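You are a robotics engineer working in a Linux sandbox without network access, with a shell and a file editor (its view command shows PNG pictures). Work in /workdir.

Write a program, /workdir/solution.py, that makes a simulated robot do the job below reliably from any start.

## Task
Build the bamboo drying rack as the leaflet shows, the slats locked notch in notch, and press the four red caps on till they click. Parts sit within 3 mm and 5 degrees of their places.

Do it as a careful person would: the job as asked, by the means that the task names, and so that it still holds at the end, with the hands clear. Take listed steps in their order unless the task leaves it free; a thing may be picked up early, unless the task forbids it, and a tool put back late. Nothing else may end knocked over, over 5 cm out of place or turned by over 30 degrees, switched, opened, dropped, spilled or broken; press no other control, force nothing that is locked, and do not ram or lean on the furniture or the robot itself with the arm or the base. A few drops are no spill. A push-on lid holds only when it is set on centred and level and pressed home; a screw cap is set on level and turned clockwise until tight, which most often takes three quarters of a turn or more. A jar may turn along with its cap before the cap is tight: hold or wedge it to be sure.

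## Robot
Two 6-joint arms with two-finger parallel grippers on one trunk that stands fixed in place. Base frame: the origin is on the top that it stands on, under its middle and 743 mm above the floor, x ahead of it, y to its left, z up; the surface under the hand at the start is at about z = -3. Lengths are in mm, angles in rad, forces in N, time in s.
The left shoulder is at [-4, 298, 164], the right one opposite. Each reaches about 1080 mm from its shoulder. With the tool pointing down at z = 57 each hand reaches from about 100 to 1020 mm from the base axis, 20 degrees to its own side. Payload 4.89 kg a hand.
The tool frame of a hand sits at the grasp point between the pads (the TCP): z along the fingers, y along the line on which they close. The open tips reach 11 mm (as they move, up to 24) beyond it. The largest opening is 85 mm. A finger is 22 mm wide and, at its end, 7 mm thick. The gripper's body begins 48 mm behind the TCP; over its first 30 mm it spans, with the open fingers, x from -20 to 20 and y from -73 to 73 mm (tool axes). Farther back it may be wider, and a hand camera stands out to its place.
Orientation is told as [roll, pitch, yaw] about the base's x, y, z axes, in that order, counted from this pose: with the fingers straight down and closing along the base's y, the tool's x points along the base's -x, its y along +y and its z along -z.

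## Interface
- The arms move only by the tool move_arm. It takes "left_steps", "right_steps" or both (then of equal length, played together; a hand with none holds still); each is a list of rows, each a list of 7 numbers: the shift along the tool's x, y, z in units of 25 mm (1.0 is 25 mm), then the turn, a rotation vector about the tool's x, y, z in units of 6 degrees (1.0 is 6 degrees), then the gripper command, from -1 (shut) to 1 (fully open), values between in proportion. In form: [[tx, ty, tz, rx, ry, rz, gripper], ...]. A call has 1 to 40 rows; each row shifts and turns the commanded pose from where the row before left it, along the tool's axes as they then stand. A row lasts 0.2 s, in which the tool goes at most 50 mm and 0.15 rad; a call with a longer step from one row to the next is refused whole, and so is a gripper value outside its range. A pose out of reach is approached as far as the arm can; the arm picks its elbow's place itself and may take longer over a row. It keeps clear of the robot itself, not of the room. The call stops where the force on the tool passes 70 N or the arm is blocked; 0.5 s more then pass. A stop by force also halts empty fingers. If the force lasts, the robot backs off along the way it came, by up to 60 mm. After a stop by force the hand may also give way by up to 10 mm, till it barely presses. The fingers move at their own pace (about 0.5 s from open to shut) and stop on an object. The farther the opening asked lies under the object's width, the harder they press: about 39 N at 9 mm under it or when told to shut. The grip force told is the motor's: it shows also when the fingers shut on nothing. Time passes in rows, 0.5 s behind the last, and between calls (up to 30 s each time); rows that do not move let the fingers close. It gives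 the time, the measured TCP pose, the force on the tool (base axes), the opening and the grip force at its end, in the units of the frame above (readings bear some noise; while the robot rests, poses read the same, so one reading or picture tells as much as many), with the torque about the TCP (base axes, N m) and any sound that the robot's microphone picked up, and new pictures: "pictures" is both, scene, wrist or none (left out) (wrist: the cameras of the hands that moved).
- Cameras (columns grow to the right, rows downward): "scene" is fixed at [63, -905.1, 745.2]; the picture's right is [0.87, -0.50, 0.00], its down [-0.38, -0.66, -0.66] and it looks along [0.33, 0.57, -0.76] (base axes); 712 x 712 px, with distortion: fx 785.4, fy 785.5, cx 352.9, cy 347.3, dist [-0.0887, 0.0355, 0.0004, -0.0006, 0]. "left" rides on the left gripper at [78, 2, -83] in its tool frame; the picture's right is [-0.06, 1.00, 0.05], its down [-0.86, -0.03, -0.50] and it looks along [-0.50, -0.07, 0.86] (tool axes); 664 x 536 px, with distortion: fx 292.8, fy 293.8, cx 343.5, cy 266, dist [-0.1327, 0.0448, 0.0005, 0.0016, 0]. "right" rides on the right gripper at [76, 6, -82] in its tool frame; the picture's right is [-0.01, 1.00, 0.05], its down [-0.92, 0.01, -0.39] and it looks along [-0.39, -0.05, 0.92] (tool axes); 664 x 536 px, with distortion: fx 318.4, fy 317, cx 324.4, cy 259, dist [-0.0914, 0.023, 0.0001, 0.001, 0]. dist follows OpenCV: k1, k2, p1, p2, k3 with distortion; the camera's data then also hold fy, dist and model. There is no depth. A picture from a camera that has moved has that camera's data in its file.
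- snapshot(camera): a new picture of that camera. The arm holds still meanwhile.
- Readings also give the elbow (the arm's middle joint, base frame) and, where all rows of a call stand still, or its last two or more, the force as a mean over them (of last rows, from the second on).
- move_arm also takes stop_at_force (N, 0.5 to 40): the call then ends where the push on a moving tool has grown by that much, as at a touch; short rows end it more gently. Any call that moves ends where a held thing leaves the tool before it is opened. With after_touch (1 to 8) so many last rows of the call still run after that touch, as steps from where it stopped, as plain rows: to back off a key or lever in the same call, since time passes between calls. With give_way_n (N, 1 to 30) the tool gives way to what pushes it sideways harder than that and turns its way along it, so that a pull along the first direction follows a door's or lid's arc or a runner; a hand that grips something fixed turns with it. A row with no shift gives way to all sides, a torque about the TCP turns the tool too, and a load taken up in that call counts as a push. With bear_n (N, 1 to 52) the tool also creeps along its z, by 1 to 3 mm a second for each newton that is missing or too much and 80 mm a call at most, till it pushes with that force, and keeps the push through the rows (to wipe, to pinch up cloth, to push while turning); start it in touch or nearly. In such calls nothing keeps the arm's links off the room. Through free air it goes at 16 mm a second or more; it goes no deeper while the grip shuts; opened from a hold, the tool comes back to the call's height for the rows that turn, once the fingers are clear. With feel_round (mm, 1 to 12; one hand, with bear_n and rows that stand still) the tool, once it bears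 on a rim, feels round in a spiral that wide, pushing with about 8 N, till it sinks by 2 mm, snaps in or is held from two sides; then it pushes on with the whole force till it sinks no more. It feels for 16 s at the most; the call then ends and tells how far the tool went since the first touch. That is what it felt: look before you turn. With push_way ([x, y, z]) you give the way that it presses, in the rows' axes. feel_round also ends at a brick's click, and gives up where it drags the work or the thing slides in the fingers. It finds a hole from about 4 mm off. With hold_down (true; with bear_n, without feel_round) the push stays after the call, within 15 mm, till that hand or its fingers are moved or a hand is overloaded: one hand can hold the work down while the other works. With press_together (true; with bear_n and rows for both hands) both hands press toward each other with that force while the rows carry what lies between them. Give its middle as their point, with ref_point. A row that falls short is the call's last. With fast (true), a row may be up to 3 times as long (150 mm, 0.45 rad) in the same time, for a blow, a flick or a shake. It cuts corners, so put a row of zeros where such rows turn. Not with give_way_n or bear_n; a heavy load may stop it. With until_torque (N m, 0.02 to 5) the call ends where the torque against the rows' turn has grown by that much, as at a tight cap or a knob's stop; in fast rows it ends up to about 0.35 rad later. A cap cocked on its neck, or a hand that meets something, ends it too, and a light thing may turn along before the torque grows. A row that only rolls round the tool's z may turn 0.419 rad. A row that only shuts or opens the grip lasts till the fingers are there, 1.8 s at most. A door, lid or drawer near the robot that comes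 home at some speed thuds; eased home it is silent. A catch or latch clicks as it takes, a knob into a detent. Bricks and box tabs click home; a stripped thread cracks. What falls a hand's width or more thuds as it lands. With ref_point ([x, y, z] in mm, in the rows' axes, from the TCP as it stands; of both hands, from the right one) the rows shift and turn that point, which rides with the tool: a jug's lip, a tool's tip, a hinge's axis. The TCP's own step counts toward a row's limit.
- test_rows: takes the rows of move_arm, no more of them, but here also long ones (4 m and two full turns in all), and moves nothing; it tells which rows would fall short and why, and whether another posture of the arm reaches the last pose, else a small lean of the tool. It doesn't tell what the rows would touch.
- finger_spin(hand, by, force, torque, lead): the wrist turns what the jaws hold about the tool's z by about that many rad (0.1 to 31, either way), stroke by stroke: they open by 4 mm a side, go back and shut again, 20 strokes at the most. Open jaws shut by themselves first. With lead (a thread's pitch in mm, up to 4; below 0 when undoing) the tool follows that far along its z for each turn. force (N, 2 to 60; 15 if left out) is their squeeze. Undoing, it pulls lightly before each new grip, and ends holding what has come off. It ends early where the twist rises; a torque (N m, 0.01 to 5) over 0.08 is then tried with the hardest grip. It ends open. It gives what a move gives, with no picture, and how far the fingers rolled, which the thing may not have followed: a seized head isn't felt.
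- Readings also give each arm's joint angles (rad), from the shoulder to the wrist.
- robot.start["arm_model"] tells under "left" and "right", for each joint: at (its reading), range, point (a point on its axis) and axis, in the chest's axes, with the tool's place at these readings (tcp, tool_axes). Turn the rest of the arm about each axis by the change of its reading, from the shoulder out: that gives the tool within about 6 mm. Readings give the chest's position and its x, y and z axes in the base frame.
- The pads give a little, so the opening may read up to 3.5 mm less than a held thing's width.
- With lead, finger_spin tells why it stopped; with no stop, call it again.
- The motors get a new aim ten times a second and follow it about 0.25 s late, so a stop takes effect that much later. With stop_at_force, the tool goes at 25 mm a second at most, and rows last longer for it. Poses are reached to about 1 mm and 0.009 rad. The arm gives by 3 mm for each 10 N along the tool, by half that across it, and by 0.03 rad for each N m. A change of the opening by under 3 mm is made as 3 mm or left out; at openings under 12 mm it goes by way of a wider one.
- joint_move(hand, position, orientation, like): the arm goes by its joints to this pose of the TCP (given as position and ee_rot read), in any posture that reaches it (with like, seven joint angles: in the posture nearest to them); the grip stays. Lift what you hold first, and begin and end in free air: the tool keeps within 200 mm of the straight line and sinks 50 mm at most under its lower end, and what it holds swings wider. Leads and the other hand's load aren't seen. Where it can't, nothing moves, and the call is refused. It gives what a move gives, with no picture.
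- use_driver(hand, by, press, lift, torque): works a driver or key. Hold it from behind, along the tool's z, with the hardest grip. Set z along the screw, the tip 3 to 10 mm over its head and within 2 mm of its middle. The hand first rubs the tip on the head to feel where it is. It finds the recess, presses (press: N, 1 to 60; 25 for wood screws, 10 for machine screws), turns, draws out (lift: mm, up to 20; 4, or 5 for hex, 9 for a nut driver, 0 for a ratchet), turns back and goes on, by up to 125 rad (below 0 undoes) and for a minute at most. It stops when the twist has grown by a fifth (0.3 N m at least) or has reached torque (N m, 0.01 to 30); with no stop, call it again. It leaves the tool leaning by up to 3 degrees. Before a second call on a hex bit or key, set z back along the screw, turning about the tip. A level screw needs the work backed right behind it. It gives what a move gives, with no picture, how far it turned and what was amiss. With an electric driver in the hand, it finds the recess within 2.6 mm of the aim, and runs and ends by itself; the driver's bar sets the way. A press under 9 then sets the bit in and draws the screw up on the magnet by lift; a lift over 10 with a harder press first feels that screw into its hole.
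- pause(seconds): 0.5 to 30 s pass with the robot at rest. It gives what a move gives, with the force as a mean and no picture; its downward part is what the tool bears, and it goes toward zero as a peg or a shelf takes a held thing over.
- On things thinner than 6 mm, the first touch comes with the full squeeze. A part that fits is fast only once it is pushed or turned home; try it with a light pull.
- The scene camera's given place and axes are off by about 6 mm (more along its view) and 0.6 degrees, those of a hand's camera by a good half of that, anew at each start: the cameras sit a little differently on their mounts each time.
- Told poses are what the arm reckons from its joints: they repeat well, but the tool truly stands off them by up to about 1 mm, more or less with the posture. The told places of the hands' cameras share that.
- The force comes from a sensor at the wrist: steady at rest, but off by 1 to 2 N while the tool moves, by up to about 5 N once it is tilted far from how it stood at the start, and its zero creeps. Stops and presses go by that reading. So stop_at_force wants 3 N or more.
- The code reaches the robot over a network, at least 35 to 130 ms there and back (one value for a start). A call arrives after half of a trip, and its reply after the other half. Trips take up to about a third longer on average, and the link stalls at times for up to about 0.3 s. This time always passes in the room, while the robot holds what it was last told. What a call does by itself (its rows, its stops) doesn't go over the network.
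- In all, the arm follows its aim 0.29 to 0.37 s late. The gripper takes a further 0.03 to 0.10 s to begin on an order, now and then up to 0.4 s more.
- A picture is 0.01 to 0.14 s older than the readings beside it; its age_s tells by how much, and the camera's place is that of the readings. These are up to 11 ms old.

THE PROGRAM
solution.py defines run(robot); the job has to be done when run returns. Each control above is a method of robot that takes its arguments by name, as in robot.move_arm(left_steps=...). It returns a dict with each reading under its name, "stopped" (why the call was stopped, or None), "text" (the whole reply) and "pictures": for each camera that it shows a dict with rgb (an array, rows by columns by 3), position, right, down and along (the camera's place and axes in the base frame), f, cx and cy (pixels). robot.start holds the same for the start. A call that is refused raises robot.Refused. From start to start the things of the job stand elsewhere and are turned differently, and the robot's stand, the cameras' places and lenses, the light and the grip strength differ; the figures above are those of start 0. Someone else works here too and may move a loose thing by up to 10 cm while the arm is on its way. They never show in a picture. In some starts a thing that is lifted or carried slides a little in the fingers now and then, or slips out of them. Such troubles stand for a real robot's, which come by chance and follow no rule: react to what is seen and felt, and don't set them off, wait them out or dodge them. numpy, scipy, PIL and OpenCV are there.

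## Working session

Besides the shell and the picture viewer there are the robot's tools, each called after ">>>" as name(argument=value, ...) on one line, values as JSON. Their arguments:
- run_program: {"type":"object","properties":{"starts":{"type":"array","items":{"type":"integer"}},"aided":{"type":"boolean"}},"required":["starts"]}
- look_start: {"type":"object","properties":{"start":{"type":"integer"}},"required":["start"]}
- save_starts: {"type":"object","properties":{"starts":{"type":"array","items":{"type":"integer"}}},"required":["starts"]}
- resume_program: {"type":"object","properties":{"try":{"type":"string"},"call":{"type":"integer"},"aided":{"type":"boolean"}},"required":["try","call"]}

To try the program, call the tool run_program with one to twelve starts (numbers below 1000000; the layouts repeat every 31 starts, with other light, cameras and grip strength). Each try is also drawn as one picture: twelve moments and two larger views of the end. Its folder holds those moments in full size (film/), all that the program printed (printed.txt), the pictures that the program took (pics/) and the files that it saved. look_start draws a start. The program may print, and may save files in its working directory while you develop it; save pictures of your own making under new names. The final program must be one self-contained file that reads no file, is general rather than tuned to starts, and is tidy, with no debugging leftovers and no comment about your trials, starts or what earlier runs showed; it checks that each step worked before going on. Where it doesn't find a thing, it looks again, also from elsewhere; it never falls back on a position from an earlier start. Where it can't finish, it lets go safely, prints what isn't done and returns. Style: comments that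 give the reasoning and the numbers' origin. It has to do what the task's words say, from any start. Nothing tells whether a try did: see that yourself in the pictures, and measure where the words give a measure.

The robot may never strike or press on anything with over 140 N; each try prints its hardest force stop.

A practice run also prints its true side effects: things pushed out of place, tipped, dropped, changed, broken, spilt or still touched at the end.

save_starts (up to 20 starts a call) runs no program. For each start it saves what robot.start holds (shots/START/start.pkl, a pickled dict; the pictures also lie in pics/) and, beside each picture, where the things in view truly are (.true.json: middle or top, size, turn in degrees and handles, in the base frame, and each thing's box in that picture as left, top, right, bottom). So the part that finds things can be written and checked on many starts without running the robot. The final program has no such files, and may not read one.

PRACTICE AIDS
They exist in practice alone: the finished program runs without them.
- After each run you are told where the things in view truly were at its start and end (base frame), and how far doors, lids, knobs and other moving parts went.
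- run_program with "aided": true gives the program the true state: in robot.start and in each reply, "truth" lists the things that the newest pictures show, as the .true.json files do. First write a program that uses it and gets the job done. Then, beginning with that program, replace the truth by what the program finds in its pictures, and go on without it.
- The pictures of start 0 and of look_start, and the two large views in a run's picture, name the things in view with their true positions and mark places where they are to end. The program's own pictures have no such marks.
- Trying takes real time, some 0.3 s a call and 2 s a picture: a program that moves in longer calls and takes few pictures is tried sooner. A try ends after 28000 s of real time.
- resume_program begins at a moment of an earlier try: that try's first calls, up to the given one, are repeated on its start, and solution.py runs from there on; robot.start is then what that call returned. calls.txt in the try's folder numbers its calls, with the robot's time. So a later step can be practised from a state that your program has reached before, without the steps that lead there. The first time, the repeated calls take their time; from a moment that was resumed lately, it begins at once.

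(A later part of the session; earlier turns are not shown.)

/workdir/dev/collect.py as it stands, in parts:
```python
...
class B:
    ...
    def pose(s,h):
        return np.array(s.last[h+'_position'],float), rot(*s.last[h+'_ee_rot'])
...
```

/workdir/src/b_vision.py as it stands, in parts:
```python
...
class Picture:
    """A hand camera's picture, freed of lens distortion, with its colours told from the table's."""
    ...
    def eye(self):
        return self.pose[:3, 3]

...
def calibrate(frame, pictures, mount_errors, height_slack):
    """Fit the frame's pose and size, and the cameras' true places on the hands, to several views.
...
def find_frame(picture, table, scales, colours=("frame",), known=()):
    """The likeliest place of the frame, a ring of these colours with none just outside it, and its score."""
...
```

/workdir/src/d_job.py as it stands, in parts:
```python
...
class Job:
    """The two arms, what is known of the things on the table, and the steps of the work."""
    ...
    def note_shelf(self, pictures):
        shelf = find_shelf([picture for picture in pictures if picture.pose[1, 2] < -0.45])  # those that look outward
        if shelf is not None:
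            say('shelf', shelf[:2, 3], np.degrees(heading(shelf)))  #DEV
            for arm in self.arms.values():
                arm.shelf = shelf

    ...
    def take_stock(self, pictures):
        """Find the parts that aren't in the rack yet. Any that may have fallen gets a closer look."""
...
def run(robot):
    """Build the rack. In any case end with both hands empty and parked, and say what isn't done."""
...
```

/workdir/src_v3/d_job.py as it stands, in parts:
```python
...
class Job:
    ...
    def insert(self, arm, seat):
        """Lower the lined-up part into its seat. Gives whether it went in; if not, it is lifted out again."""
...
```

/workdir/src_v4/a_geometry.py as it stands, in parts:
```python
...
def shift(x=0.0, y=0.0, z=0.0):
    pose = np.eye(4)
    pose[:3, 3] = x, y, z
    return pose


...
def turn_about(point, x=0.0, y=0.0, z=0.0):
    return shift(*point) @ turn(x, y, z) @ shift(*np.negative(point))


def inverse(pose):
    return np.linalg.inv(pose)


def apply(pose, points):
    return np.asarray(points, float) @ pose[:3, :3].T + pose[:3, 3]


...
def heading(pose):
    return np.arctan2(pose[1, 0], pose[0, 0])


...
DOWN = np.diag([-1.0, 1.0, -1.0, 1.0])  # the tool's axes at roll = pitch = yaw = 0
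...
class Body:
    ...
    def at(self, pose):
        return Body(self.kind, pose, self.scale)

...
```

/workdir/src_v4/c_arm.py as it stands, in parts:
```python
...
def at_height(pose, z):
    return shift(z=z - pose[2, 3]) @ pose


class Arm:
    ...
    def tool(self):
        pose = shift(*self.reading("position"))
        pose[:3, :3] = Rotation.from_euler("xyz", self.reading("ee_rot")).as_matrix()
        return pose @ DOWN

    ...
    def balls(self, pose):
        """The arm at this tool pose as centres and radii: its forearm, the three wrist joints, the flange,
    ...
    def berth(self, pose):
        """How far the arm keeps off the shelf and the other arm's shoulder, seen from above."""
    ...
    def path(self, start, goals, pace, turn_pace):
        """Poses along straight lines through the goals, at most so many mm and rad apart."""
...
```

```bash
cd /workdir && cat src/b_vision.py
```

```text
# ------------------------------------------------------------------ pictures

def ramp(values, zero, one):
    return np.clip((values - zero) / (one - zero), 0, 1)


def hand_hulls(opening):
    """The gripper as convex pieces in the tool's frame: its palm, and per side a pad, the finger
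    behind it and two links."""
    y, z = opening / 2, tip_reach(opening)
    side = [corners((-11, y, z - 38), (11, y + 7.5, z)),
            np.r_[corners((-8, y + 3, z - 19), (8, y + 12, z - 8)),
                  corners((-14, y + 1, z - 52), (14, y + 16, z - 38))],
            np.r_[corners((-19.5, y + 2, z - 50), (19.5, y + 13, z - 39)),
                  corners((-19.5, 8, -76), (19.5, 19, -72))],
            np.r_[corners((-14, y + 8, z - 52), (14, y + 16, z - 39)),
                  corners((-14, 30, -85), (14, 70, 2 * z - 98))]]
    return side + [hull * [1, -1, 1] for hull in side] + [corners((-37, -35, -72), (37, 35, -59))]


class Picture:
    """A hand camera's picture, freed of lens distortion, with its colours told from the table's."""

    BORDER = 50  # px added all round, to keep what the undistortion pushes outward

    def __init__(self, data, hand, tool, opening, mount_error, grey=None):
        self.hand, self.tool = hand, tool
        self.told = np.eye(4)
        self.told[:3] = np.c_[data["right"], data["down"], data["along"], data["position"]]
        self.told[:3, :3] = Rotation.from_matrix(self.told[:3, :3]).as_matrix()
        self.pose = self.told @ mount_error
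        self.focal = np.array([data["f"], data.get("fy", data["f"])])
        self.centre = np.array([data["cx"], data["cy"]]) + self.BORDER
        lens, pinhole = np.diag([*self.focal, 1]), np.diag([*self.focal, 1])
        lens[:2, 2], pinhole[:2, 2] = self.centre - self.BORDER, self.centre
        raw = np.ascontiguousarray(data["rgb"], np.uint8)
        rows, columns = raw.shape[:2]
        u, v = cv2.initUndistortRectifyMap(
            lens, np.array(data.get("dist", np.zeros(5)), float), None, pinhole,
            (columns + 2 * self.BORDER, rows + 2 * self.BORDER), cv2.CV_32FC1)
        self.rgb = cv2.remap(raw, u, v, cv2.INTER_CUBIC, borderMode=cv2.BORDER_REPLICATE)
        self.clear = (u > 2) & (u < columns - 3) & (v > 2) & (v < rows - 3)
        self.clear &= ~self.cover([apply(tool, hull) for hull in hand_hulls(opening)], 3)

        # Logarithms of channel ratios stay the same in light and shade. The grey table's stand for
        # "no colour": they are the commonest in a camera's first view from high up, and are kept.
        soft = cv2.GaussianBlur(np.float32(self.rgb), (0, 0), 0.8)
        red, green, blue = np.log(soft + 8).transpose(2, 0, 1)
        chroma = np.dstack([red - green, (red + green) / 2 - blue])
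        if grey is None:
            sample = chroma[self.clear][::11]
            grey = np.median(sample, axis=0)
            for radius in (0.2, 0.12, 0.08, 0.06, 0.06):
                gap = norm(sample - grey)
                grey = sample[gap <= max(radius, gap.min())].mean(0)
        self.grey = grey
        self.chroma = np.float16(chroma - grey).transpose(2, 0, 1).copy()  # redness and yellowness
        self.glare = soft[..., :2].min(2) > 235  # pale slats in full light lose their colour

    @property
    def eye(self):
        return self.pose[:3, 3]

    def project(self, points):
        local = (points - self.eye) @ self.pose[:3, :3]
        return local[..., :2] / np.maximum(local[..., 2:], 5) * self.focal + self.centre

    def cover(self, hulls, margin=0):
        """The pixels that these convex pieces cover."""
        mask = np.zeros(self.rgb.shape[:2], np.uint8)
        for hull in hulls:
            cv2.fillConvexPoly(mask, cv2.convexHull(self.project(hull).round().astype(np.int32)), 1)
        return cv2.dilate(mask, np.ones((2 * margin + 1,) * 2, np.uint8)) > 0

    def likeness(self, kind):
        """0 to 1 for each pixel: has it this kind's colour? The limits lie between the kinds'
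        rednesses: green -0.2 to -0.05, bare bamboo 0 to 0.2, rails 0.25 to 0.5, caps from 0.45 on.
        Rails and caps overlap, and are told apart by their shapes."""
        red, yellow = np.float32(self.chroma)
        if kind == "cap":
            return ramp(red, 0.32, 0.46)
        if kind == "rail":
            return ramp(red - 0.2 * np.maximum(yellow, 0), 0.07, 0.17)
        if kind == "short":
            return ramp(yellow, 0.15, 0.35) * ramp(red, 0.01, -0.05)
        bamboo = ramp(yellow, 0.08, 0.22) * ramp(red, -0.06, -0.01) * ramp(red, 0.32, 0.22)
        return np.maximum(bamboo, self.glare) if kind == "long" else bamboo

    @staticmethod
    def sample(image, pixels):
        if image.dtype == bool:
            return Picture.sample(image * np.uint8(255), pixels) / 255
        return np.float32(cv2.remap(image, np.float32(pixels), None, cv2.INTER_LINEAR))


# ------------------------------------------------------------------ fitting a body to its edges

def outline(body, picture, others):
    """The body's edge points in view, their outward normals in the picture, and which of them
    stand against the background (the rest have more of the body behind them)."""
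    if body.kind == "cap":
        skin = body.place(CAP_SKIN)
        skin = skin[cv2.convexHull(np.float32(picture.project(skin)), returnPoints=False)[:, 0]]
        steps = np.roll(skin, -1, axis=0) - skin
        points = np.concatenate([skin + share * steps for share in (0.25, 0.75)])
        along, outward = np.tile(steps / norm(steps)[:, None], (2, 1)), points - body.middle
        outward /= norm(outward)[:, None]
        against = np.ones(len(points), bool)
    else:
        points, first, second = EDGES[body.kind]
        points, first, second = body.place(points), *(n @ body.pose[:3, :3].T for n in (first, second))
        sight = picture.eye - points
        facing = np.array([(normal * sight).sum(1) > 0 for normal in (first, second)])
        keep = facing.any(0)
        keep[keep] = ~body.hides(picture.eye, points[keep])
        points, along, outward = points[keep], np.cross(first, second)[keep], (first + second)[keep]
        behind = points + outward + (points - picture.eye) * 3
        against = ~facing.all(0)[keep] & ~body.hides(picture.eye, behind + outward * 3)
    pixels = picture.project(points)
    normals = (picture.project(points + 0.1 * along) - pixels)[:, ::-1] * [1, -1]
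    stretch = norm(normals) * 10 * norm(points - picture.eye) / picture.focal[0]
    normals /= norm(normals)[:, None] + 1e-12
    normals *= np.where(((picture.project(points + 0.1 * outward) - pixels) * normals).sum(1) < 0, -1, 1)[:, None]
    flanks = pixels[:, None] + normals[:, None] * np.array([[-2.5], [2.5]])
    keep = stretch > 0.3  # an edge seen end on has no direction
    if len(points):
        keep &= picture.sample(picture.clear, flanks).min(1) > 0.99
    for other in others:
        keep &= ~other.hides(picture.eye, points) & ~other.hides(picture.eye, points + 1.5 * outward)
    return points[keep], normals[keep], against[keep]


def find_edges(picture, pixels, normals, reach, likeness=None):
    """How far along its normal each edge truly lies (px), and whether one was found there.

    With a likeness map it is the place where the body's colour ends, which is coarse but can't be
    mistaken; without, it is the nearest sharp step in brightness or colour, to a tenth of a pixel."""
    offsets = np.arange(-reach - 3, reach + 3.25, 0.5)
    line = pixels[:, None] + normals[:, None] * offsets[:, None]
    sideways = (normals[:, ::-1] * [1, -1])[:, None]
    image = picture.rgb if likeness is None else likeness
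    profile = sum(picture.sample(image, line + k * sideways) for k in (-2, -1, 0, 1, 2)) / 5
    if likeness is None:
        profile = profile @ [[0.3, 1.5, 0.6], [0.6, -1.5, 0.6], [0.1, 0, -1.2]]  # brightness, two colour differences
        step = norm(profile[:, 7:-5] - profile[:, 5:-7] + 0.5 * (profile[:, 8:-4] - profile[:, 4:-8]))
        step /= profile[..., 0].mean(1, keepdims=True) + 25
        least = 0.06  # about three times the grain
    else:
        sums = np.cumsum(profile, axis=1)
        step = (sums[:, 5:-7] + sums[:, 6:-6] - sums[:, :-12] - sums[:, 11:-1]) / 5
        least = 0.25
    offsets = offsets[6:-6]
    step = step * (picture.sample(picture.clear, line[:, 6:-6]) > 0.99)
    peaks = (step[:, 1:-1] >= step[:, :-2]) & (step[:, 1:-1] > step[:, 2:])
    best = (step[:, 1:-1] * peaks / (1 + (offsets[1:-1] / reach) ** 2)).argmax(1) + 1
    rows = np.arange(len(best))
    before, here, after = (step[rows, best + k] for k in (-1, 0, 1))
    between = np.clip(0.5 * (after - before) / np.maximum(2 * here - before - after, 1e-6), -1, 1)
    return offsets[best] + 0.5 * between, peaks[rows, best - 1] & (here > least)


def edge_equations(body, picture, others, reach, by_colour):
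    """Edge points, the px that each moves per mm of its shift, the px it should move, and if found."""
    points, normals, against = outline(body, picture, others)
    if by_colour:
        points, normals = points[against], normals[against]
    if not len(points):
        return points, points, np.zeros(0), np.zeros(0, bool)
    pixels = picture.project(points)
    slopes = np.stack([((picture.project(points + 0.01 * axis) - pixels) * normals).sum(1) * 100
                       for axis in np.eye(3)], axis=1)
    likeness = picture.likeness(body.kind) if by_colour else None
    return points, slopes, *find_edges(picture, pixels, normals, reach, likeness)


def twist_slopes(pose, points, slopes):
    """The px that the points move per shift along, and turn about, the axes of a pose."""
    return np.c_[slopes @ pose[:3, :3], np.cross(points - pose[:3, 3], slopes) @ pose[:3, :3]]


def twist(six):
    return shift(*six[:3]) @ turn(*six[3:6])


def untwist(pose):
    return np.r_[pose[:3, 3], rotvec(pose)]


EDGE_NOISE = 1.0  # px; well over one point's scatter, since points along an edge err together


def solve(slopes, misses, found, reach, so_far, slack):
    """One robust least-squares step, with each unknown tied to its first value by its slack."""
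    step = np.zeros(len(slack))
    for width in reach * np.array([2, 1, 0.5, 0.3, 0.2, 0.2]):
        weights = found / (1 + ((misses - slopes @ step) / width) ** 2) ** 2 / EDGE_NOISE ** 2
        normal = slopes.T @ (slopes * weights[:, None]) + np.diag(slack ** -2.0)
        step = np.linalg.solve(normal, slopes.T @ (weights * misses) - so_far / slack ** 2)
    return step, np.sqrt(np.diag(np.linalg.inv(normal)))


def fit(body, pictures, slack, others=(), reach=8, riders=(), pivot=(0, 0, 0)):
    """The body moved onto its edges in the pictures, searching from `reach` px down to 2.

    The slack tells how far it may shift along its own axes and turn about its pivot. Others may
    hide it. Riders, whose poses are given in the body's axes, lend it their edges."""
    first, body, slack, pivot = body, body.at(body.pose), np.asarray(slack, float), shift(*pivot)
    rounds = [(r, True) for r in (40, 24, 16, 8, 8, 4) if r <= reach] + [(3, False), (2, False), (2, False)]
    for reach, by_colour in rounds:
        group = [body] + [rider.at(body.pose @ rider.pose) for rider in riders]
        equations = [edge_equations(one, picture, [*others, *(m for m in group if m is not one)], reach, by_colour)
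                     for picture in pictures for one in group]
        points, slopes, misses, found = (np.concatenate(column) for column in zip(*equations))
        slopes = twist_slopes(body.pose @ pivot, points, slopes)
        so_far = untwist(inverse(first.pose @ pivot) @ body.pose @ pivot)
        trust = 0.3 if by_colour else 1.0  # colour edges are the coarser ones
        step, spread = solve(slopes, misses, found * trust, reach, so_far, slack)
        body.pose = body.pose @ pivot @ twist(step) @ inverse(pivot)
    hits = found & (abs(misses - slopes @ step) < 1.0)
    body.match, body.spread = hits.sum() / max(len(hits), 20), spread
    return body


def calibrate(frame, pictures, mount_errors, height_slack):
    """Fit the frame's pose and size, and the cameras' true places on the hands, to several views.

    The slacks are the robot's stated errors: a camera is told about 3 mm and 0.35 degrees off, and
    the arm reckons its own pose up to 1 mm off, differently in each posture."""
    hands, first = sorted({picture.hand for picture in pictures}), frame
    frame, postures = frame.at(frame.pose), np.zeros((len(pictures), 6))
    mounts = np.array([untwist(mount_errors[hand]) for hand in hands])
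    slack = np.r_[30, 30, height_slack, 0.001, 0.001, 0.2, 0.05, [3, 3, 3, 0.007, 0.007, 0.007] * len(hands),
                  [0.4, 0.4, 0.4, 0.001, 0.001, 0.001] * len(pictures)]
    for reach, by_colour in ((16, True), (8, True), (6, True), (3, False), (3, False), (2, False), (2, False)):
        blocks = []
        for index, picture in enumerate(pictures):
            points, slopes, misses, found = edge_equations(frame, picture, (), reach, by_colour)
            block = np.zeros((len(points), len(slack)))
            block[:, :6] = twist_slopes(frame.pose, points, slopes)
            block[:, 6] = ((points - frame.pose[:3, 3]) * slopes).sum(1) / frame.scale
            for column in (7 + 6 * hands.index(picture.hand), 7 + 6 * (len(hands) + index)):
                block[:, column:column + 6] = -twist_slopes(picture.pose, points, slopes)
            blocks.append((block, misses, found))
        slopes, misses, found = (np.concatenate(column) for column in zip(*blocks))
        so_far = np.r_[untwist(inverse(first.pose) @ frame.pose), frame.scale - first.scale,
                       mounts.ravel(), postures.ravel()]
        step, spread = solve(slopes, misses, found, reach, so_far, slack)
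        frame.pose, frame.scale = frame.pose @ twist(step), frame.scale + step[6]
        mounts += step[7:].reshape(-1, 6)[:len(hands)]
        postures += step[7:].reshape(-1, 6)[len(hands):]
        for picture, posture in zip(pictures, postures):
            picture.pose = picture.told @ twist(mounts[hands.index(picture.hand)] + posture)
    frame.match = np.mean(found & (abs(misses - slopes @ step) < 1.0))
    frame.spread = spread[:6]
    frame.postures = postures  #DEV
    return frame, {hand: twist(mount) for hand, mount in zip(hands, mounts)}


# ------------------------------------------------------------------ finding bodies

CELL = 2.0  # mm; the grid of the top-down maps


def top_down(picture, image, centre, radius, z, yaw=0.0):
    """The image as seen from straight above on the plane z; index [i, j] runs along the turned x, y."""
    steps = np.arange(-int(radius / CELL), int(radius / CELL) + 1) * CELL
    plane = inverse(picture.pose) @ flat(*centre, z, yaw) @ shift(steps[0], steps[0])
    camera = np.diag([*picture.focal, 1])
    camera[:2, 2] = picture.centre
    homography = camera @ (plane[:3, [1, 0, 3]] * [CELL, CELL, 1])
    return cv2.warpPerspective(image, homography, (len(steps),) * 2,
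                               flags=cv2.INTER_LINEAR | cv2.WARP_INVERSE_MAP), steps


def patch_sum(view, length, width):
    """The sum of a top-down map over a rectangle round each cell, and the rectangle's cell count."""
    cells = [int(round((side / CELL - 1) / 2)) * 2 + 1 for side in (width, length)]
    return cv2.boxFilter(view, -1, cells, normalize=False, borderType=cv2.BORDER_CONSTANT), np.prod(cells)


def band_mean(view, outer, inner):
    """The mean of a top-down map between two rectangles round each cell."""
    (a, many), (b, few) = patch_sum(view, *outer), patch_sum(view, *inner)
    return (a - b) / (many - few)


ALIKE = ({"frame", "long"}, {"short"}, {"rail", "cap"})  # kinds whose colours can be mistaken


def votes(picture, kind, known=()):
    """+1 where the picture shows this kind's colour, -1 where it doesn't, and 0 where it can't tell:
    where a known body may hide the part, or has that colour itself."""
    vote = (2 * picture.likeness(kind) - 1) * picture.clear
    for kinds in ALIKE:
        covered = picture.cover([hull for body in known if body.kind in kinds for hull in body.hulls()], 1)
        vote[covered & ((vote < 0) | (kind in kinds))] = 0
    return np.float32(vote)


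def find_frame(picture, table, scales, colours=("frame",), known=()):
    """The likeliest place of the frame, a ring of these colours with none just outside it, and its score."""
    image, best = np.max([votes(picture, kind, known) for kind in colours], axis=0), (-np.inf, None)
    for yaw in np.radians(np.arange(0, 180, 3)):
        view, steps = top_down(picture, image, picture.eye[:2], 420, table + 25, yaw)
        for scale in scales:
            outer = np.array(SIZE["frame"][:2]) * scale
            score = band_mean(view, outer, outer - 40 * scale) - 0.5 * band_mean(view, outer + 24, outer + 4)
            i, j = np.unravel_index(score.argmax(), score.shape)
            if score[i, j] > best[0]:
                pose = flat(*picture.eye[:2], table, yaw) @ shift(steps[i], steps[j])
                best = score[i, j], Body("frame", pose, scale)
    return best


def surround_score(view, length, width, height):
    """Per cell: the vote over a part's footprint there, less half of that round it. The band round
    it leaves room for the part's side, which shows in a slanting view."""
    inside, cells = patch_sum(view, length, width)
    near = np.array([length, width]) + 0.6 * height
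    return inside / cells - 0.5 * band_mean(view, near + 12, near)


def guesses(picture, image, kind, level, scale):
    """Where a picture's votes put parts of this kind, if they lie on the plane z = level."""
    length, width, height = np.array(SIZE[kind]) * scale
    along, depth = picture.pose[:3, 2], picture.eye[2] - level
    centre = picture.eye[:2] + along[:2] / -along[2] * depth
    if kind == "cap":
        length = width = 0.75 * width  # the square within its circle
    peaks = []
    for yaw in np.radians(np.arange(0, 1 if kind == "cap" else 180, 1.5)):
        view, steps = top_down(picture, image, centre, 0.9 * depth + 100, level + height / 2, yaw)
        score = surround_score(view, length, width, height)
        if score.max() > 0.55:  # a plain patch of the colour scores 0.5
            best_nearby = cv2.dilate(score, np.ones((int(length / 3) + 5, 7), np.uint8))
            for i, j in np.argwhere((score > 0.55) & (score >= best_nearby)):
                peaks.append((score[i, j], Body(kind, flat(*centre, level, yaw) @ shift(steps[i], steps[j]), scale)))
    return distinct(peaks)


def distinct(scored):
    """Of (score, part) pairs the best eight parts, without those in the place of a better one."""
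    parts = []
    for _, part in sorted(scored, key=lambda entry: -entry[0]):
        if len(parts) < 8 and not any(other.overlaps(part) for other in parts):
            parts.append(part)
    return parts


def triangulate(part, eye, pictures, images, table):
    """Move the part's ends along the lines of sight from the eye, and the part along itself, to where
    most pictures vote for it. Its match is then their vote: 1.5 at the most, 0.5 on a plain patch of colour."""
    rays = (eye - part.ends) / (eye - part.ends)[:, 2:]
    heights = table + np.array(list(itertools.product(range(7, 68, 4), repeat=2)), float)
    slides = np.arange(-24, 25, 4.0)
    if part.kind == "cap":
        heights, slides = heights[heights[:, 0] == heights[:, 1]], np.zeros(1)
    ends = part.ends + rays * (heights - part.ends[:, 2])[..., None]
    along = (ends[:, 1] - ends[:, 0]) / norm(ends[:, 1] - ends[:, 0])[:, None]
    middles = ends.mean(1)[:, None] + along[:, None] * slides[:, None]
    # Probes along its spine should show its colour, and a loop of them round it should not.
    length, width, _ = part.size
    spine = np.linspace(-1, 1, 24)[:, None] * [length / 2 - 4, 0]
    loop = ring(width / 2 + 10, 0)[:, :2] + ring(1, 0)[:, :2] * [(length - width) / 2, 0]
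    axes = np.stack([along, np.cross(UP, along)], axis=1)
    points = (middles[:, :, None] + (np.r_[spine, loop] @ axes)[:, None]).reshape(-1, 48, 3)
    cast, voters = np.sum([[picture.sample(layer, pixels) for layer in (image, picture.clear)]
                           for picture, image in zip(pictures, images) for pixels in [picture.project(points)]], axis=0)
    score = ((cast / np.maximum(voters, 2)) @ np.repeat([1, -0.5], 24) / 24).reshape(len(ends), -1)
    score -= (middles[..., 2] - table) / 1000  # in doubt, it lies low
    i, j = np.unravel_index(score.argmax(), score.shape)
    x, y, z = along[i]
    part = part.at(flat(*middles[i, j], np.arctan2(y, x)) @ turn(y=-np.arcsin(z)) @ shift(z=-part.size[2] / 2))
    part.match = score[i, j]
    return part


def sightings(pictures, kind, table, scale, known):
    """Where these pictures agree on parts of this kind, on the table or over it; the likeliest first."""
    images = [votes(picture, kind, known) for picture in pictures]
    found = [triangulate(guess, picture.eye, pictures, images, table)
             for picture, image in zip(pictures, images) for guess in guesses(picture, image, kind, table, scale)]
    return distinct((part.match, part) for part in found if part.match > 0.55)


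def hollowness(cap, pictures):
    """By what share the middle of the cap's top is darker than its rim on both sides, as it is at the
    end that takes the peg. It is tried at several depths, since the fit may be a mm or two off."""
    axis, dips = cap.pose[:3, 2], [0.0]
    for picture in pictures:
        sight = (picture.eye - cap.middle) / norm(picture.eye - cap.middle)
        if sight @ axis > 0.25:
            across = np.cross(sight, axis) / norm(np.cross(sight, axis))
            centres = cap.middle + np.outer(cap.size[2] / 2 + np.arange(-2.5, 1.1, 0.5), axis)
            lines = centres[:, None] + np.outer([-6.5, -6, -5.5, -1.5, 0, 1.5, 5.5, 6, 6.5], across * cap.scale)
            red = picture.sample(picture.rgb[..., 0], picture.project(lines)) + 8
            one, middle, other = red.reshape(-1, 3, 3).mean(2).T
            dips.append(1 - (middle / np.minimum(one, other)).min())
    return max(dips)


def identify(guess, pictures, table, others):
    """The part near a guess, fitted in whichever stance matches its edges best, flat on the table or not."""
    others = [other for other in others if other.gap(np.linspace(*guess.ends, 9)) < 50]
    views = [picture for picture in pictures if colour_share(guess, picture, others)[0] > 0.4] or pictures
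    ways = {"cap": [(0, 0)] + [(1, yaw) for yaw in np.arange(6) * np.pi / 6],
            "rail": [(0, 0), (1, 0)]}.get(guess.kind, [(quarters, 0) for quarters in range(4)])
    fits = []
    for quarters, yaw in ways:
        footing = guess.footing(quarters)
        level = guess.at(flat(*guess.middle[:2], table, heading(guess.pose) + yaw) @ inverse(footing))
        free = guess.at(guess.pose @ turn(z=yaw) @ inverse(footing))
        swivel = 0.05 if guess.kind != "cap" else 0.2 if quarters else 0.001
        tilts = [0.001, 0.001] if guess.kind == "cap" else [0.15, 0.1]
        for part, slack, doubt in ((level, [[15, 8, 0.3], [0.001, 0.001, swivel]], 0),
                                   (free, [[15, 8, 10], [*tilts, swivel]], 0.05)):
            part = fit(part, views, (slack @ abs(footing[:3, :3]).T).ravel(), others)
            fits.append((part.match - doubt - 0.03 * bool(quarters), part))
    part = max(fits, key=lambda entry: entry[0])[1]
    part.all = np.array([p.match for _, p in fits]) * 100  #DEV
    if part.kind == "cap":
        flipped = part.at(part.pose @ inverse(part.footing(2)))
        part.ratios = 100 * np.array([hollowness(part, views), hollowness(flipped, views)])  #DEV
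        if hollowness(part, views) > (hollowness(flipped, views) if part.stance else 0.1):
            part.pose = flipped.pose
    return part


def colour_share(body, picture, others=()):
    """How much of the body's image has its colour, how much of a rim round it has, and how much
    of the body is in view."""
    skin = np.concatenate(body.hulls())
    if (((skin - picture.eye) @ picture.pose[:3, 2]) < 20).all():
        return 0.0, 0.0, 0.0
    spine = np.linspace(*body.ends, 21)
    in_front = [other for other in others if other.hides(picture.eye, spine).any()]
    open_view, bare = (picture.clear & ~picture.cover([hull for other in group for hull in other.hulls()])
                       for group in (in_front, others))
    rim = picture.cover(body.hulls(), 7) & ~picture.cover(body.hulls(), 3) & bare
    likeness, seen = picture.likeness(body.kind), picture.cover(body.hulls()) & open_view
    if seen.sum() < 20 or not rim.any():
        return 0.0, 0.0, 0.0
    return likeness[seen].mean(), likeness[rim].mean(), picture.sample(open_view, picture.project(spine)[None]).mean()


def clutter(picture, hull, known):
    """How much of a convex piece's image is coloured, though no known body is there.

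    A slat in full light is paler than the shade that it tints beside itself, so colour is weighed by
    brightness. Parts then lie over 0.25 off grey, and the table under 0.2."""
    region = picture.cover([hull]) & picture.clear
    unknown = region & ~picture.cover([piece for body in known for piece in body.hulls()], 3)
    brightness = picture.rgb[unknown].max(1) / max(1, np.median(picture.rgb[picture.clear].max(1)))
    colour = np.hypot(*np.float32(picture.chroma[:, unknown])) * np.sqrt(brightness)
    return (colour > 0.2).sum() / max(region.sum(), 100)


def coloured_to_end(part, picture):
    """Do the last 8 mm in view, at the part's end nearer the camera, show its colour?"""
    end = min(part.ends, key=lambda point: norm(point - picture.eye))
    spine = picture.project(np.linspace(end, part.middle, int(part.size[0] / 2)))[None, 2:]  # 1 mm apart
    colour = picture.sample(picture.likeness(part.kind), spine)[picture.sample(picture.clear, spine) > 0.99]
    return colour[:6].sum() > 3


def shows(picture, part, others):
    """Does the picture show this part at this place, with its colour and with its edges?"""
    inside, rim, in_view = colour_share(part, picture, others)
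    return (in_view > 0.4 and inside > 0.6 and rim < 0.6
            and fit(part, [picture], [0.7, 0.7, 0.7, 0.001, 0.005, 0.005], others, 3).match > 0.55)


SLOT_PITCH, POST_HALF_WIDTH, SHELF_DEPTH = 38.0, 20.0, 360.0  # the steel shelf, measured on pictures


def find_shelf(pictures):
    """The corner of the shelf beside the table, with x along its face; None if it isn't in view.

    Its posts bear a row of dark slots. Along a plumb line through a post, and nowhere else, the
    brightness beats with their pitch and in the same phase in every picture."""
    xs, ys = np.arange(150, 1000, 3.0), np.arange(-900, -350, 4.0)
    grid = np.stack(np.meshgrid(xs, ys, 0, indexing="ij"), axis=-1)[:, :, 0]
    phases, total = np.arange(8) / 8, 0
    for picture, slot in itertools.product(pictures, range(6)):
        pixels = [picture.project(grid + (slot + phase) * SLOT_PITCH * UP) for phase in phases]
        bright = np.dstack([np.log(picture.sample(picture.rgb, level) @ [0.3, 0.6, 0.1] + 8) for level in pixels])
        clear = np.all([picture.sample(picture.clear, level) > 0.99 for level in pixels], axis=0)
        beat = (bright * np.exp(2j * np.pi * phases)).mean(-1) * clear
        total += beat / np.maximum(abs(beat), 0.1)
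    score = abs(total) / (6 * len(pictures)) if pictures else np.zeros(grid.shape[:2])
    # Slats lying side by side beat too, but not along one line only.
    narrow = score - np.minimum(np.roll(score, 5, axis=0), np.roll(score, -5, axis=0))
    posts = np.argwhere((score > 0.75) & (narrow > 0.5) & (score >= cv2.dilate(score, np.ones((31, 31), np.uint8))))
    if not len(posts):
        return None
    front = np.array([xs[posts[0, 0]], ys[posts[0, 1]]])
    yaws = np.linspace(-0.25, 0.25, 51)
    rear = front + np.multiply.outer(SHELF_DEPTH + np.arange(-12, 13, 3), np.c_[np.cos(yaws), np.sin(yaws)])
    rear = Picture.sample(score, ((rear - [xs[0], ys[0]]) / [3, 4])[..., ::-1]).max(0)
    yaw = yaws[rear.argmax()] if rear.max() > 0.45 else 0.2  # unseen, it is taken to slant toward the table
    return flat(*front, 0, yaw) @ shift(x=-POST_HALF_WIDTH)
```

```bash
cd /workdir && cat dev/tl.py; echo ------; cat dev/harness.py; echo ------; cat src/z_dev.py; echo -----; cat dev/printtext.py; ls runs | tail -12; ls runs/039_start3101; cat runs/039_start3101/printed.txt; head -5 runs/039_start3101/calls.txt
```

```text
import json,glob,sys,numpy as np
d=glob.glob('/workdir/runs/'+sys.argv[1])[0];a,b=map(int,sys.argv[2:4])
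fs=sorted(glob.glob(d+'/pics/*_[lr]*.json'),key=lambda f:int(f.split('/')[-1].split('_')[0]));out=[];S=0
for f in fs:
    n=int(f.split('/')[-1].split('_')[0]);j=json.load(open(f));p=j['position']
    if a<=n<=b:
        if p[2]>400:
            if not S: out.append('|SURVEY %d|'%n)
            S=1
        else: S=0;out.append('%d%s(%d,%d,%d)'%(n,f.split('_')[-1][0],*p))
print(' '.join(out))
------

def run(robot):
    import glob, json
    from PIL import Image
    now = robot.start
    robot = Recorder(robot); robot.start = pickle.load(open('/workdir/shots/2019/start.pkl', 'rb'))
    J = Job(robot); JOB[:] = [J]
    fs = sorted(glob.glob('/workdir/runs/036_start2019/pics/*_[lr]*.json'), key=lambda f: int(f.split('/')[-1].split('_')[0]))[2:18]
    pics = []
    for f in fs:
        j = json.load(open(f)); h = f.split('_')[-1][:-5]; a = J.arms[h]; j['rgb'] = np.array(Image.open(f[:-4] + 'png').convert('RGB'))
        q = Picture(j, h, np.eye(4), 85, np.eye(4), np.zeros(2)); pics.append(Picture(j, h, q.told @ inverse(a.mount), 85, np.eye(4), a.grey)); a.grey = pics[-1].grey
    s, fr = max((find_frame(p, -5, (0.93, 0.97, 1.01)) for p in pics[:5]), key=lambda x: x[0])
    fr, err = calibrate(fr, pics, dict.fromkeys(J.arms, np.eye(4)), 10)
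    J.frame, err = calibrate(fr.at(at_height(fr.pose, -7.5)), pics, err, 0.3); J.note_shelf(pics[:10])
    for h, a in J.arms.items(): a.mount_error = err[h]; a.reply = now; a.aim = a.tool
    J.take_stock(pics[:10]); print(len(J.loose), J.frame.match)
    J.vacated = sorted(J.loose, key=lambda p: (list(COUNT).index(p.kind), norm(p.middle - J.frame.middle))); J.loose = []
    S = J.seats(); last = min(S[-4:], key=lambda s: norm(apply(J.frame.pose, s.middle)[:2] - [213, 6])); J.seated = [s for s in S if s is not last]
    try: J.install(last)
    except Exception: import traceback; print(traceback.format_exc())
    J.retire(); J.report(); robot.close()
------
import pickle, time
MR = np.array([1, 1, 1, 1e3, 1e3, 1e3])
REC = []; JOB = []
DROP = dict(long=.35, short=.35, rail=.5, cap=.6, max=0, gap=80)
ONLY = []
def say(*things):
    def f(t):
        if isinstance(t, (float, np.floating)): return '%.2f' % t
        if isinstance(t, np.ndarray): return '[' + ' '.join('%.1f' % v for v in t.ravel()) + ']'
        if isinstance(t, tuple): return '(' + ' '.join(map(f, t)) + ')'
        return str(t)
    line = ' '.join(['#%d' % (REC[0].n if REC else 0), *map(f, things)])
    if REC and REC[0].file: REC[0].lines.append(line)
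    else: print(line)
def dump(picture, bodies):
    if REC: REC[0].put(('fit', getattr(picture, 'n', REC[0].n), picture.hand, picture.pose, [(b.kind, b.pose, b.scale) for b in bodies]))
class Recorder:
    def __init__(s, robot):
        s.robot, s.start, s.Refused, s.n = robot, robot.start, robot.Refused, 0
        s.rng = np.random.default_rng(int(abs(sum(robot.start['right_position'])) * 10)); s.drops = 0; s.last = -999
        REC[:] = [s]; s.lines = []; s.t0 = time.time(); s.file = None if type(robot).__name__ == 'Replay' else open('rec.pkl', 'wb'); s.put(('call', 0, 'start', {}, robot.start))
    def close(s):
        say('real time', time.time() - s.t0, 'cpu', time.process_time())
        if s.file: s.file.close(); open('say.txt', 'w').write('\n'.join(s.lines) + '\n')
    def put(s, x):
        if s.file: pickle.dump(x, s.file); s.file.flush()
    def __getattr__(s, name):
        def call(**k):
            h = 'left' if 'left_steps' in k else 'right'; rows = k.get(h + '_steps'); arm = JOB and JOB[0].arms[h]
            if name == 'move_arm' and arm and arm.held and len(rows) > 8 and 'stop_at_force' not in k and not hasattr(arm.held, 'tried') and not arm.held.match:
                arm.held.tried = True
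                if s.rng.random() < DROP.get(arm.held.kind, 0) and s.drops < DROP['max'] and s.n > s.last + DROP['gap']:
                    s.drops += 1; s.last = s.n; i = int(s.rng.integers(2, max(4, len(rows) - 3)))
                    g = 2 * (arm.opening + 6) / 85 - 1
                    raw(**{h + '_steps': rows[:i] + [r[:6] + [g] for r in rows[i:i + 2]]})
                    say('DROP', arm.held.kind, i, len(rows))
                    return dict(raw(**{h + '_steps': [[0.] * 6 + [g]] + [[0.] * 6 + [-1.]] * 3}), stopped='dropped')
            return raw(**k)
        def raw(**k):
            r = getattr(s.robot, name)(**k); s.n += 1
            q = dict(r); q['pictures'] = {c: {a: b for a, b in p.items() if a != 'rgb'} for c, p in (r.get('pictures') or {}).items()}
            s.put(('call', s.n, name, k, q))
            if name != 'test_rows':
                extra = [l for l in r['text'].split('\n') if not l.startswith(('t:', 'left', 'right', 'chest', 'stops so')) and 'pics/' not in l]
                if extra and not ('stop_at_force' in k and len(extra) == 1 and 'changed by as much' in extra[0]): say('   !', r.get('t'), extra)
            return r
        return call
-----
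def run(robot):
    print("; ".join(l for l in robot.start["text"].split("\n") if not l.startswith("chest") and "torque" not in l and "grasp" not in l))
036_start2027
036_start2030
038_start2019
039_start3100
039_start3101
039_start3102
039_start3103
039_start3104
039_start3105
039_start3106
039_start3107
040_start3101
calls.txt
film
film.png
pics
printed.txt
solution.py
short slat: the part has slipped out of the fingers
short slat: the right arm stopped: stopped in row 1 (right hand): the arm was blocked; the commanded pose is now the measured one
short slat: the right arm stopped: stopped in row 3 (right hand): the arm was blocked (forearm on something outside); the commanded pose is now the measured one
rail: the part has slipped out of the fingers
cap: the part doesn't lie in the fingers as it was taken
cap: a part doesn't stay upright
cap: the part has slipped out of the fingers
cap: the part has slipped out of the fingers
cap: the part has slipped out of the fingers
cap: a part doesn't stay upright
The rack is built and its four caps are pressed on.
1 5.1 s move_arm
2 9.9 s move_arm
3 10.0 s test_rows
4 14.1 s move_arm
5 14.3 s test_rows
```

>>> save_starts(starts=[3101,3102,3105,3107])

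```text
shots/3101: start.pkl, pics/000_scene.true.json, pics/000_right.true.json, pics/000_left.true.json
shots/3102: start.pkl, pics/000_scene.true.json, pics/000_right.true.json, pics/000_left.true.json
shots/3105: start.pkl, pics/000_scene.true.json, pics/000_right.true.json, pics/000_left.true.json
shots/3107: start.pkl, pics/000_scene.true.json, pics/000_right.true.json, pics/000_left.true.json
```

```bash
cd /workdir && cat > dev/fromrun.py <<'EOF'
"""Rebuild a Job from a final run's pictures: J, pics, load(n) = setup('039_start3101')"""
import glob, json, pickle, types, sys, numpy as np
from PIL import Image
ns = {}
src = ''.join(open('/workdir/src/%s.py' % n).read() for n in ('a_geometry', 'b_vision', 'c_arm', 'd_job', 'z_dev'))
exec(compile(src, 'sol', 'exec'), ns); globals().update(ns)
def setup(run, table=None, stock=True):
    start = run.split('start')[1]
    robot = types.SimpleNamespace(start=pickle.load(open('/workdir/shots/%s/start.pkl' % start, 'rb')), Refused=ValueError, test_rows=lambda **k: {'text': 'ok'})
    J = Job(robot)
    fs = sorted(glob.glob('/workdir/runs/%s/pics/*_[lr]*.json' % run), key=lambda f: int(f.split('/')[-1].split('_')[0]))
    fs = [f for f in fs if 'true' not in f]
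    index = {int(f.split('/')[-1].split('_')[0]): f for f in fs}
    def load(f):
        if isinstance(f, int): f = index[f]
        j = json.load(open(f)); h = f.split('_')[-1][:-5]; a = J.arms[h]; j['rgb'] = np.array(Image.open(f[:-4] + 'png').convert('RGB'))
        q = Picture(j, h, np.eye(4), 85, np.eye(4), np.zeros(2))
        p = Picture(j, h, q.told @ inverse(a.mount), load.opening, a.mount_error, a.grey); a.grey = p.grey; return p
    load.opening = 85; load.index = index
    pics = [load(f) for f in fs[2:18]]
    s, fr = max((find_frame(p, -5, (0.93, 0.97, 1.01, 1.05, 1.09)) for p in pics[:5]), key=lambda x: x[0])
    fr, err = calibrate(fr, pics, dict.fromkeys(J.arms, np.eye(4)), 10)
    J.frame, err = calibrate(fr.at(at_height(fr.pose, fr.pose[2, 3] if table is None else table)), pics, err, 0.3); J.note_shelf(pics[:10])
    for h, a in J.arms.items(): a.mount_error = err[h]
    if stock: J.take_stock(pics[:10])
    return J, pics, load
EOF
ls shots/3101 shots/3101/pics 2>/dev/null
```

```text
shots/3101:
pics
start.pkl

shots/3101/pics:
000_left.json
000_left.png
000_left.true.json
000_right.json
000_right.png
000_right.true.json
000_scene.json
000_scene.png
000_scene.true.json
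```

```bash
cd /workdir && cat > /tmp/a.py <<'EOF'
import sys; sys.path.insert(0,'/workdir/dev')
from fromrun import *
np.set_printoptions(precision=1, suppress=True)
J,pics,load=setup('039_start3101',stock=False)
a=J.arms['right']; print(J.frame.pose[:3,3], J.frame.match, a.shelf[:2,3], np.degrees(heading(a.shelf)))
print(open('/workdir/runs/040_start3101/printed.txt').read())
for t in json.load(open('/workdir/shots/3101/pics/000_scene.true.json')) if True else []:
    pass
print(str(json.load(open('/workdir/shots/3101/pics/000_scene.true.json')))[:200])
for c in ('scene','right'):
  T=json.load(open('/workdir/shots/3101/pics/000_%s.true.json'%c)); T=T if isinstance(T,list) else T.get('things')
  for t in T:
    if not any(k in str(t.get('name')) for k in ('slat','cap','rail')): print(t)
EOF
python3 /tmp/a.py
```

```text
#0 shelf [229.2 -537.4] -7.45
[242.9  22.9  -5.3] 0.893916305239714 [ 229.2 -537.4] -7.448451336700702
t: 756.2; left_position: [282.0, -167.2, 93.8]; left_ee_rot: [-0.785, 0.002, 0.002]; left_force: [-0.2, 1.1, 1.7]; left_gripper_width: 11.2; left_joint angles: [0.792, 0.436, 0.0, 2.196, 3.25, 1.052, 0.965]; left_elbow: [180.8, 287.1, 549.0]; right_position: [353.4, -215.2, 140.2]; right_ee_rot: [0.78, 0.0, 0.001]; right_force: [1.6, 0.8, 1.1]; right_gripper_width: 23.1; right_joint angles: [-0.353, -0.386, 0.0, 2.531, 1.815, 0.85, -0.48]; right_elbow: [-87.9, -358.1, 558.0]; right joints allow a turn about the tool's z of: [3.491, -2.443]; the right forearm leant on something, up to 27 N; stops so far: 2; stopped in row 3 (right hand): the arm was blocked (forearm on something outside); the commanded pose is now the measured one

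{'time_s': 0.0, 'things': [{'name': 'rack frame', 'centre': [242.0, 23.0, 19.0], 'size': [263.0, 207.0, 53.0], 'yaw': -97.0, 'tilt': 0, 'foot_top_z': [-7.0, 45.0], 'box': [326, 359, 575, 557]}, {'name
{'name': 'rack frame', 'centre': [242.0, 23.0, 19.0], 'size': [263.0, 207.0, 53.0], 'yaw': -97.0, 'tilt': 0, 'foot_top_z': [-7.0, 45.0], 'box': [326, 359, 575, 557]}
{'name': 'leaflet', 'centre': [565.0, -59.0, 125.0], 'size': [420.0, 193.0, 265.0], 'yaw': -97.0, 'tilt': 0, 'foot_top_z': [-7.0, 258.0], 'box': [60, 150, 371, 487]}
{'name': 'rack frame', 'centre': [242.0, 23.0, 19.0], 'size': [263.0, 207.0, 53.0], 'yaw': -97.0, 'tilt': 0, 'foot_top_z': [-7.0, 45.0]}
{'name': 'leaflet', 'centre': [565.0, -59.0, 125.0], 'size': [420.0, 193.0, 265.0], 'yaw': -97.0, 'tilt': 0, 'foot_top_z': [-7.0, 258.0], 'box': [348, 64, 668, 394]}
```

```bash
cd /workdir && cat > /tmp/a.py <<'EOF'
import sys; sys.path.insert(0,'/workdir/dev')
from fromrun import *
np.set_printoptions(precision=1, suppress=True)
J,pics,load=setup('039_start3101',stock=False)
a=J.arms['right']
pose=shift(353.4,-215.2,140.2); pose[:3,:3]=Rotation.from_euler('xyz',[0.78,0,0.001]).as_matrix(); pose=pose@DOWN
c,r=a.balls(pose); print(np.c_[c,r]); print('berth',a.berth(pose), [a.berth(pose@shift(z=z)) for z in (30,20,10,-10,-20)])
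print(apply(inverse(a.shelf),c))
# true kinematics
M=a.robot.start['arm_model']['right']; q=[-0.353, -0.386, 0.0, 2.531, 1.815, 0.85, -0.48]
print({k:np.round(v,2).tolist() for k,v in M.items() if k in('at','point','axis')})
T=shift(*a.robot.start['chest position'])
for i in range(len(M['at'])):
    p=np.array(M['point'][i]); ax=np.array(M['axis'][i])
    print(i, apply(T,p), T[:3,:3]@ax)
    T=T@turn_about(p,*(ax*(q[i]-M['at'][i])))
print(apply(T,M['tcp']))
EOF
python3 /tmp/a.py; ls runs/040_start3101 runs/040_start3101/film
```

```text
#0 shelf [229.2 -537.4] -7.45
[[  33.2 -404.   344.4   45. ]
 [  80.2 -421.1  344.4   45. ]
 [ 127.2 -438.2  344.4   45. ]
 [ 174.2 -455.3  344.4   45. ]
 [ 221.2 -472.4  344.4   63. ]
 [ 264.6 -353.   344.4   50. ]
 [ 353.6 -385.4  312.2   50. ]
 [ 353.5 -320.7  246.8   42. ]
 [ 353.5 -278.5  204.2   42. ]
 [ 353.4 -236.   225.2   30. ]
 [ 353.5 -299.9  161.9   30. ]
 [ 270.  -270.   199.4   35. ]]
berth 2.527383156329421 [np.float64(13.955236956677751), np.float64(10.089774129448301), np.float64(6.282812456780192), np.float64(-1.182170833307012), np.float64(-4.849852501835258)]
[[-211.6  106.9  344.4]
 [-162.8   96.   344.4]
 [-114.    85.2  344.4]
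 [ -65.2   74.3  344.4]
 [ -16.4   63.4  344.4]
 [  11.2  187.4  344.4]
 [ 103.6  166.9  312.2]
 [  95.2  231.   246.8]
 [  89.7  272.8  204.2]
 [  84.1  315.   225.2]
 [  92.5  251.6  161.9]
 [   5.8  270.4  199.4]]
{'at': [-0.03, 0.1, 0.0, 1.58, 1.68, 1.57, -0.03], 'point': [[60.0, -420.0, 0.0], [63.8, -282.1, 0.0], [63.8, -282.1, 0.0], [103.7, -414.2, 422.8], [493.1, -424.9, 379.4], [496.6, -298.0, 379.4], [596.9, -300.7, 279.7]], 'axis': [[0.0, 0.0, 1.0], [0.03, 1.0, 0.0], [0.0, 0.0, 0.0], [0.03, 1.0, 0.0], [-0.03, -1.0, 0.0], [-1.0, 0.03, -0.0], [0.0, 0.0, -1.0]]}
0 [  59.9 -420.1  163.9] [0. 0. 1.]
1 [ 107.6 -290.7  163.9] [0.3 0.9 0. ]
2 [ 107.6 -290.7  163.9] [0. 0. 0.]
3 [ -87.8 -358.2  557.7] [ 0.3  0.9 -0. ]
4 [ 221.  -471.9  344.8] [-0.3 -0.9 -0. ]
5 [ 264.9 -352.8  344.8] [-0.9  0.3  0.3]
6 [ 353.7 -315.2  241.3] [-0.   0.7 -0.7]
[ 353.7 -215.3  140.4]
runs/040_start3101:
calls.txt
film
film.png
printed.txt
solution.py

runs/040_start3101/film:
00_0s.png
01_28s.png
02_53s.png
03_86s.png
04_142s.png
05_192s.png
06_258s.png
07_323s.png
08_401s.png
09_496s.png
10_614s.png
11_756s.png
```

```bash
cd /workdir && python3 dev/tl.py 039_start3101 230 420; cat > /tmp/a.py <<'EOF'
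import sys; sys.path.insert(0,'/workdir/dev')
from fromrun import *
np.set_printoptions(precision=1, suppress=True)
J,pics,load=setup('039_start3101',stock=False)
for n in sorted(load.index):
    if 250<n<330:
        p=load(n); print(n,p.hand,p.tool[:3,3],Rotation.from_matrix((p.tool@DOWN)[:3,:3]).as_euler('xyz',degrees=True))
EOF
python3 /tmp/a.py
```

```text
234r(234,-388,211) 235r(238,-384,134) 246r(183,-146,221) 247r(189,-146,143) 250r(179,58,198) 256r(178,58,199) 268r(164,60,213) 274r(319,-410,207) 275r(322,-403,131) |SURVEY 284| 308r(345,-327,208) 311r(237,-289,208) 313r(234,-435,208) 315r(233,-433,209) 317r(341,-501,207) 323r(257,-419,202) 324r(257,-415,125) 328r(273,-252,156) |SURVEY 349| 374r(183,-147,222) 375r(189,-148,144) 378r(183,104,199) 385r(182,105,200) 386r(183,104,198) 395r(169,105,212) 400r(359,247,202) 401r(361,247,122) 405r(387,247,176) |SURVEY 411|
#0 shelf [229.2 -537.4] -7.45
256 right [238.6  48.2 101.1] [ 0.1 14.2 -7.2]
268 right [246.5  46.9 132.6] [-0.  -0.  -7.3]
274 right [ 393.1 -443.7  123.6] [-20.1   6.5  -2.3]
275 right [ 396.  -436.5   48.2] [-20.1   6.4  -2.3]
284 left [402.6 217.  327.8] [ 0.4 20.5 89.8]
286 left [332.9 376.1 327.9] [ 0.3 20.4 90. ]
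287 left [334.2 377.7 327.9] [-0.2 20.3 89.8]
290 right [331.9  82.5 332. ] [ 0.4 13.5 90.1]
292 right [401.5 -67.6 332.2] [ 0.4 13.5 90.1]
294 right [ 331.8 -214.8  322.8] [-0.1 23.6 90. ]
295 right [ 333.4 -216.3  322.8] [ 0.4 23.8 90.2]
298 right [ 283.  -286.4  316.3] [ 0.7 58.7 90.4]
300 right [ 367.9 -286.5  316.6] [ 0.7 58.7 90.4]
302 right [ 453.1 -286.9  315.8] [ 0.7 58.7 90.4]
304 right [ 402.9 -375.9  315.7] [ 0.3 33.9 90.4]
306 right [ 332.5 -486.4  314.2] [ 0.5 38.6 90.1]
308 right [ 314.6 -405.6  127.8] [   0.    -0.2 -110. ]
311 right [ 283.6 -359.8  127.8] [ -0.2  -0.2 -54.9]
313 right [ 318.1 -438.5  127.8] [-0.1 -0.1 -0.2]
315 right [ 283.5 -367.4  128.1] [-0.   0.3 54.9]
317 right [ 315.5 -421.7  127.4] [  0.2  -0.1 109.8]
323 right [ 341.6 -434.6  123.4] [-9.9 -0.1  0.9]
324 right [ 341.  -430.5   46.4] [-9.9 -0.1  0.9]
328 right [ 357.1 -197.4   97.4] [44.8 -0.1 -0.1]
```

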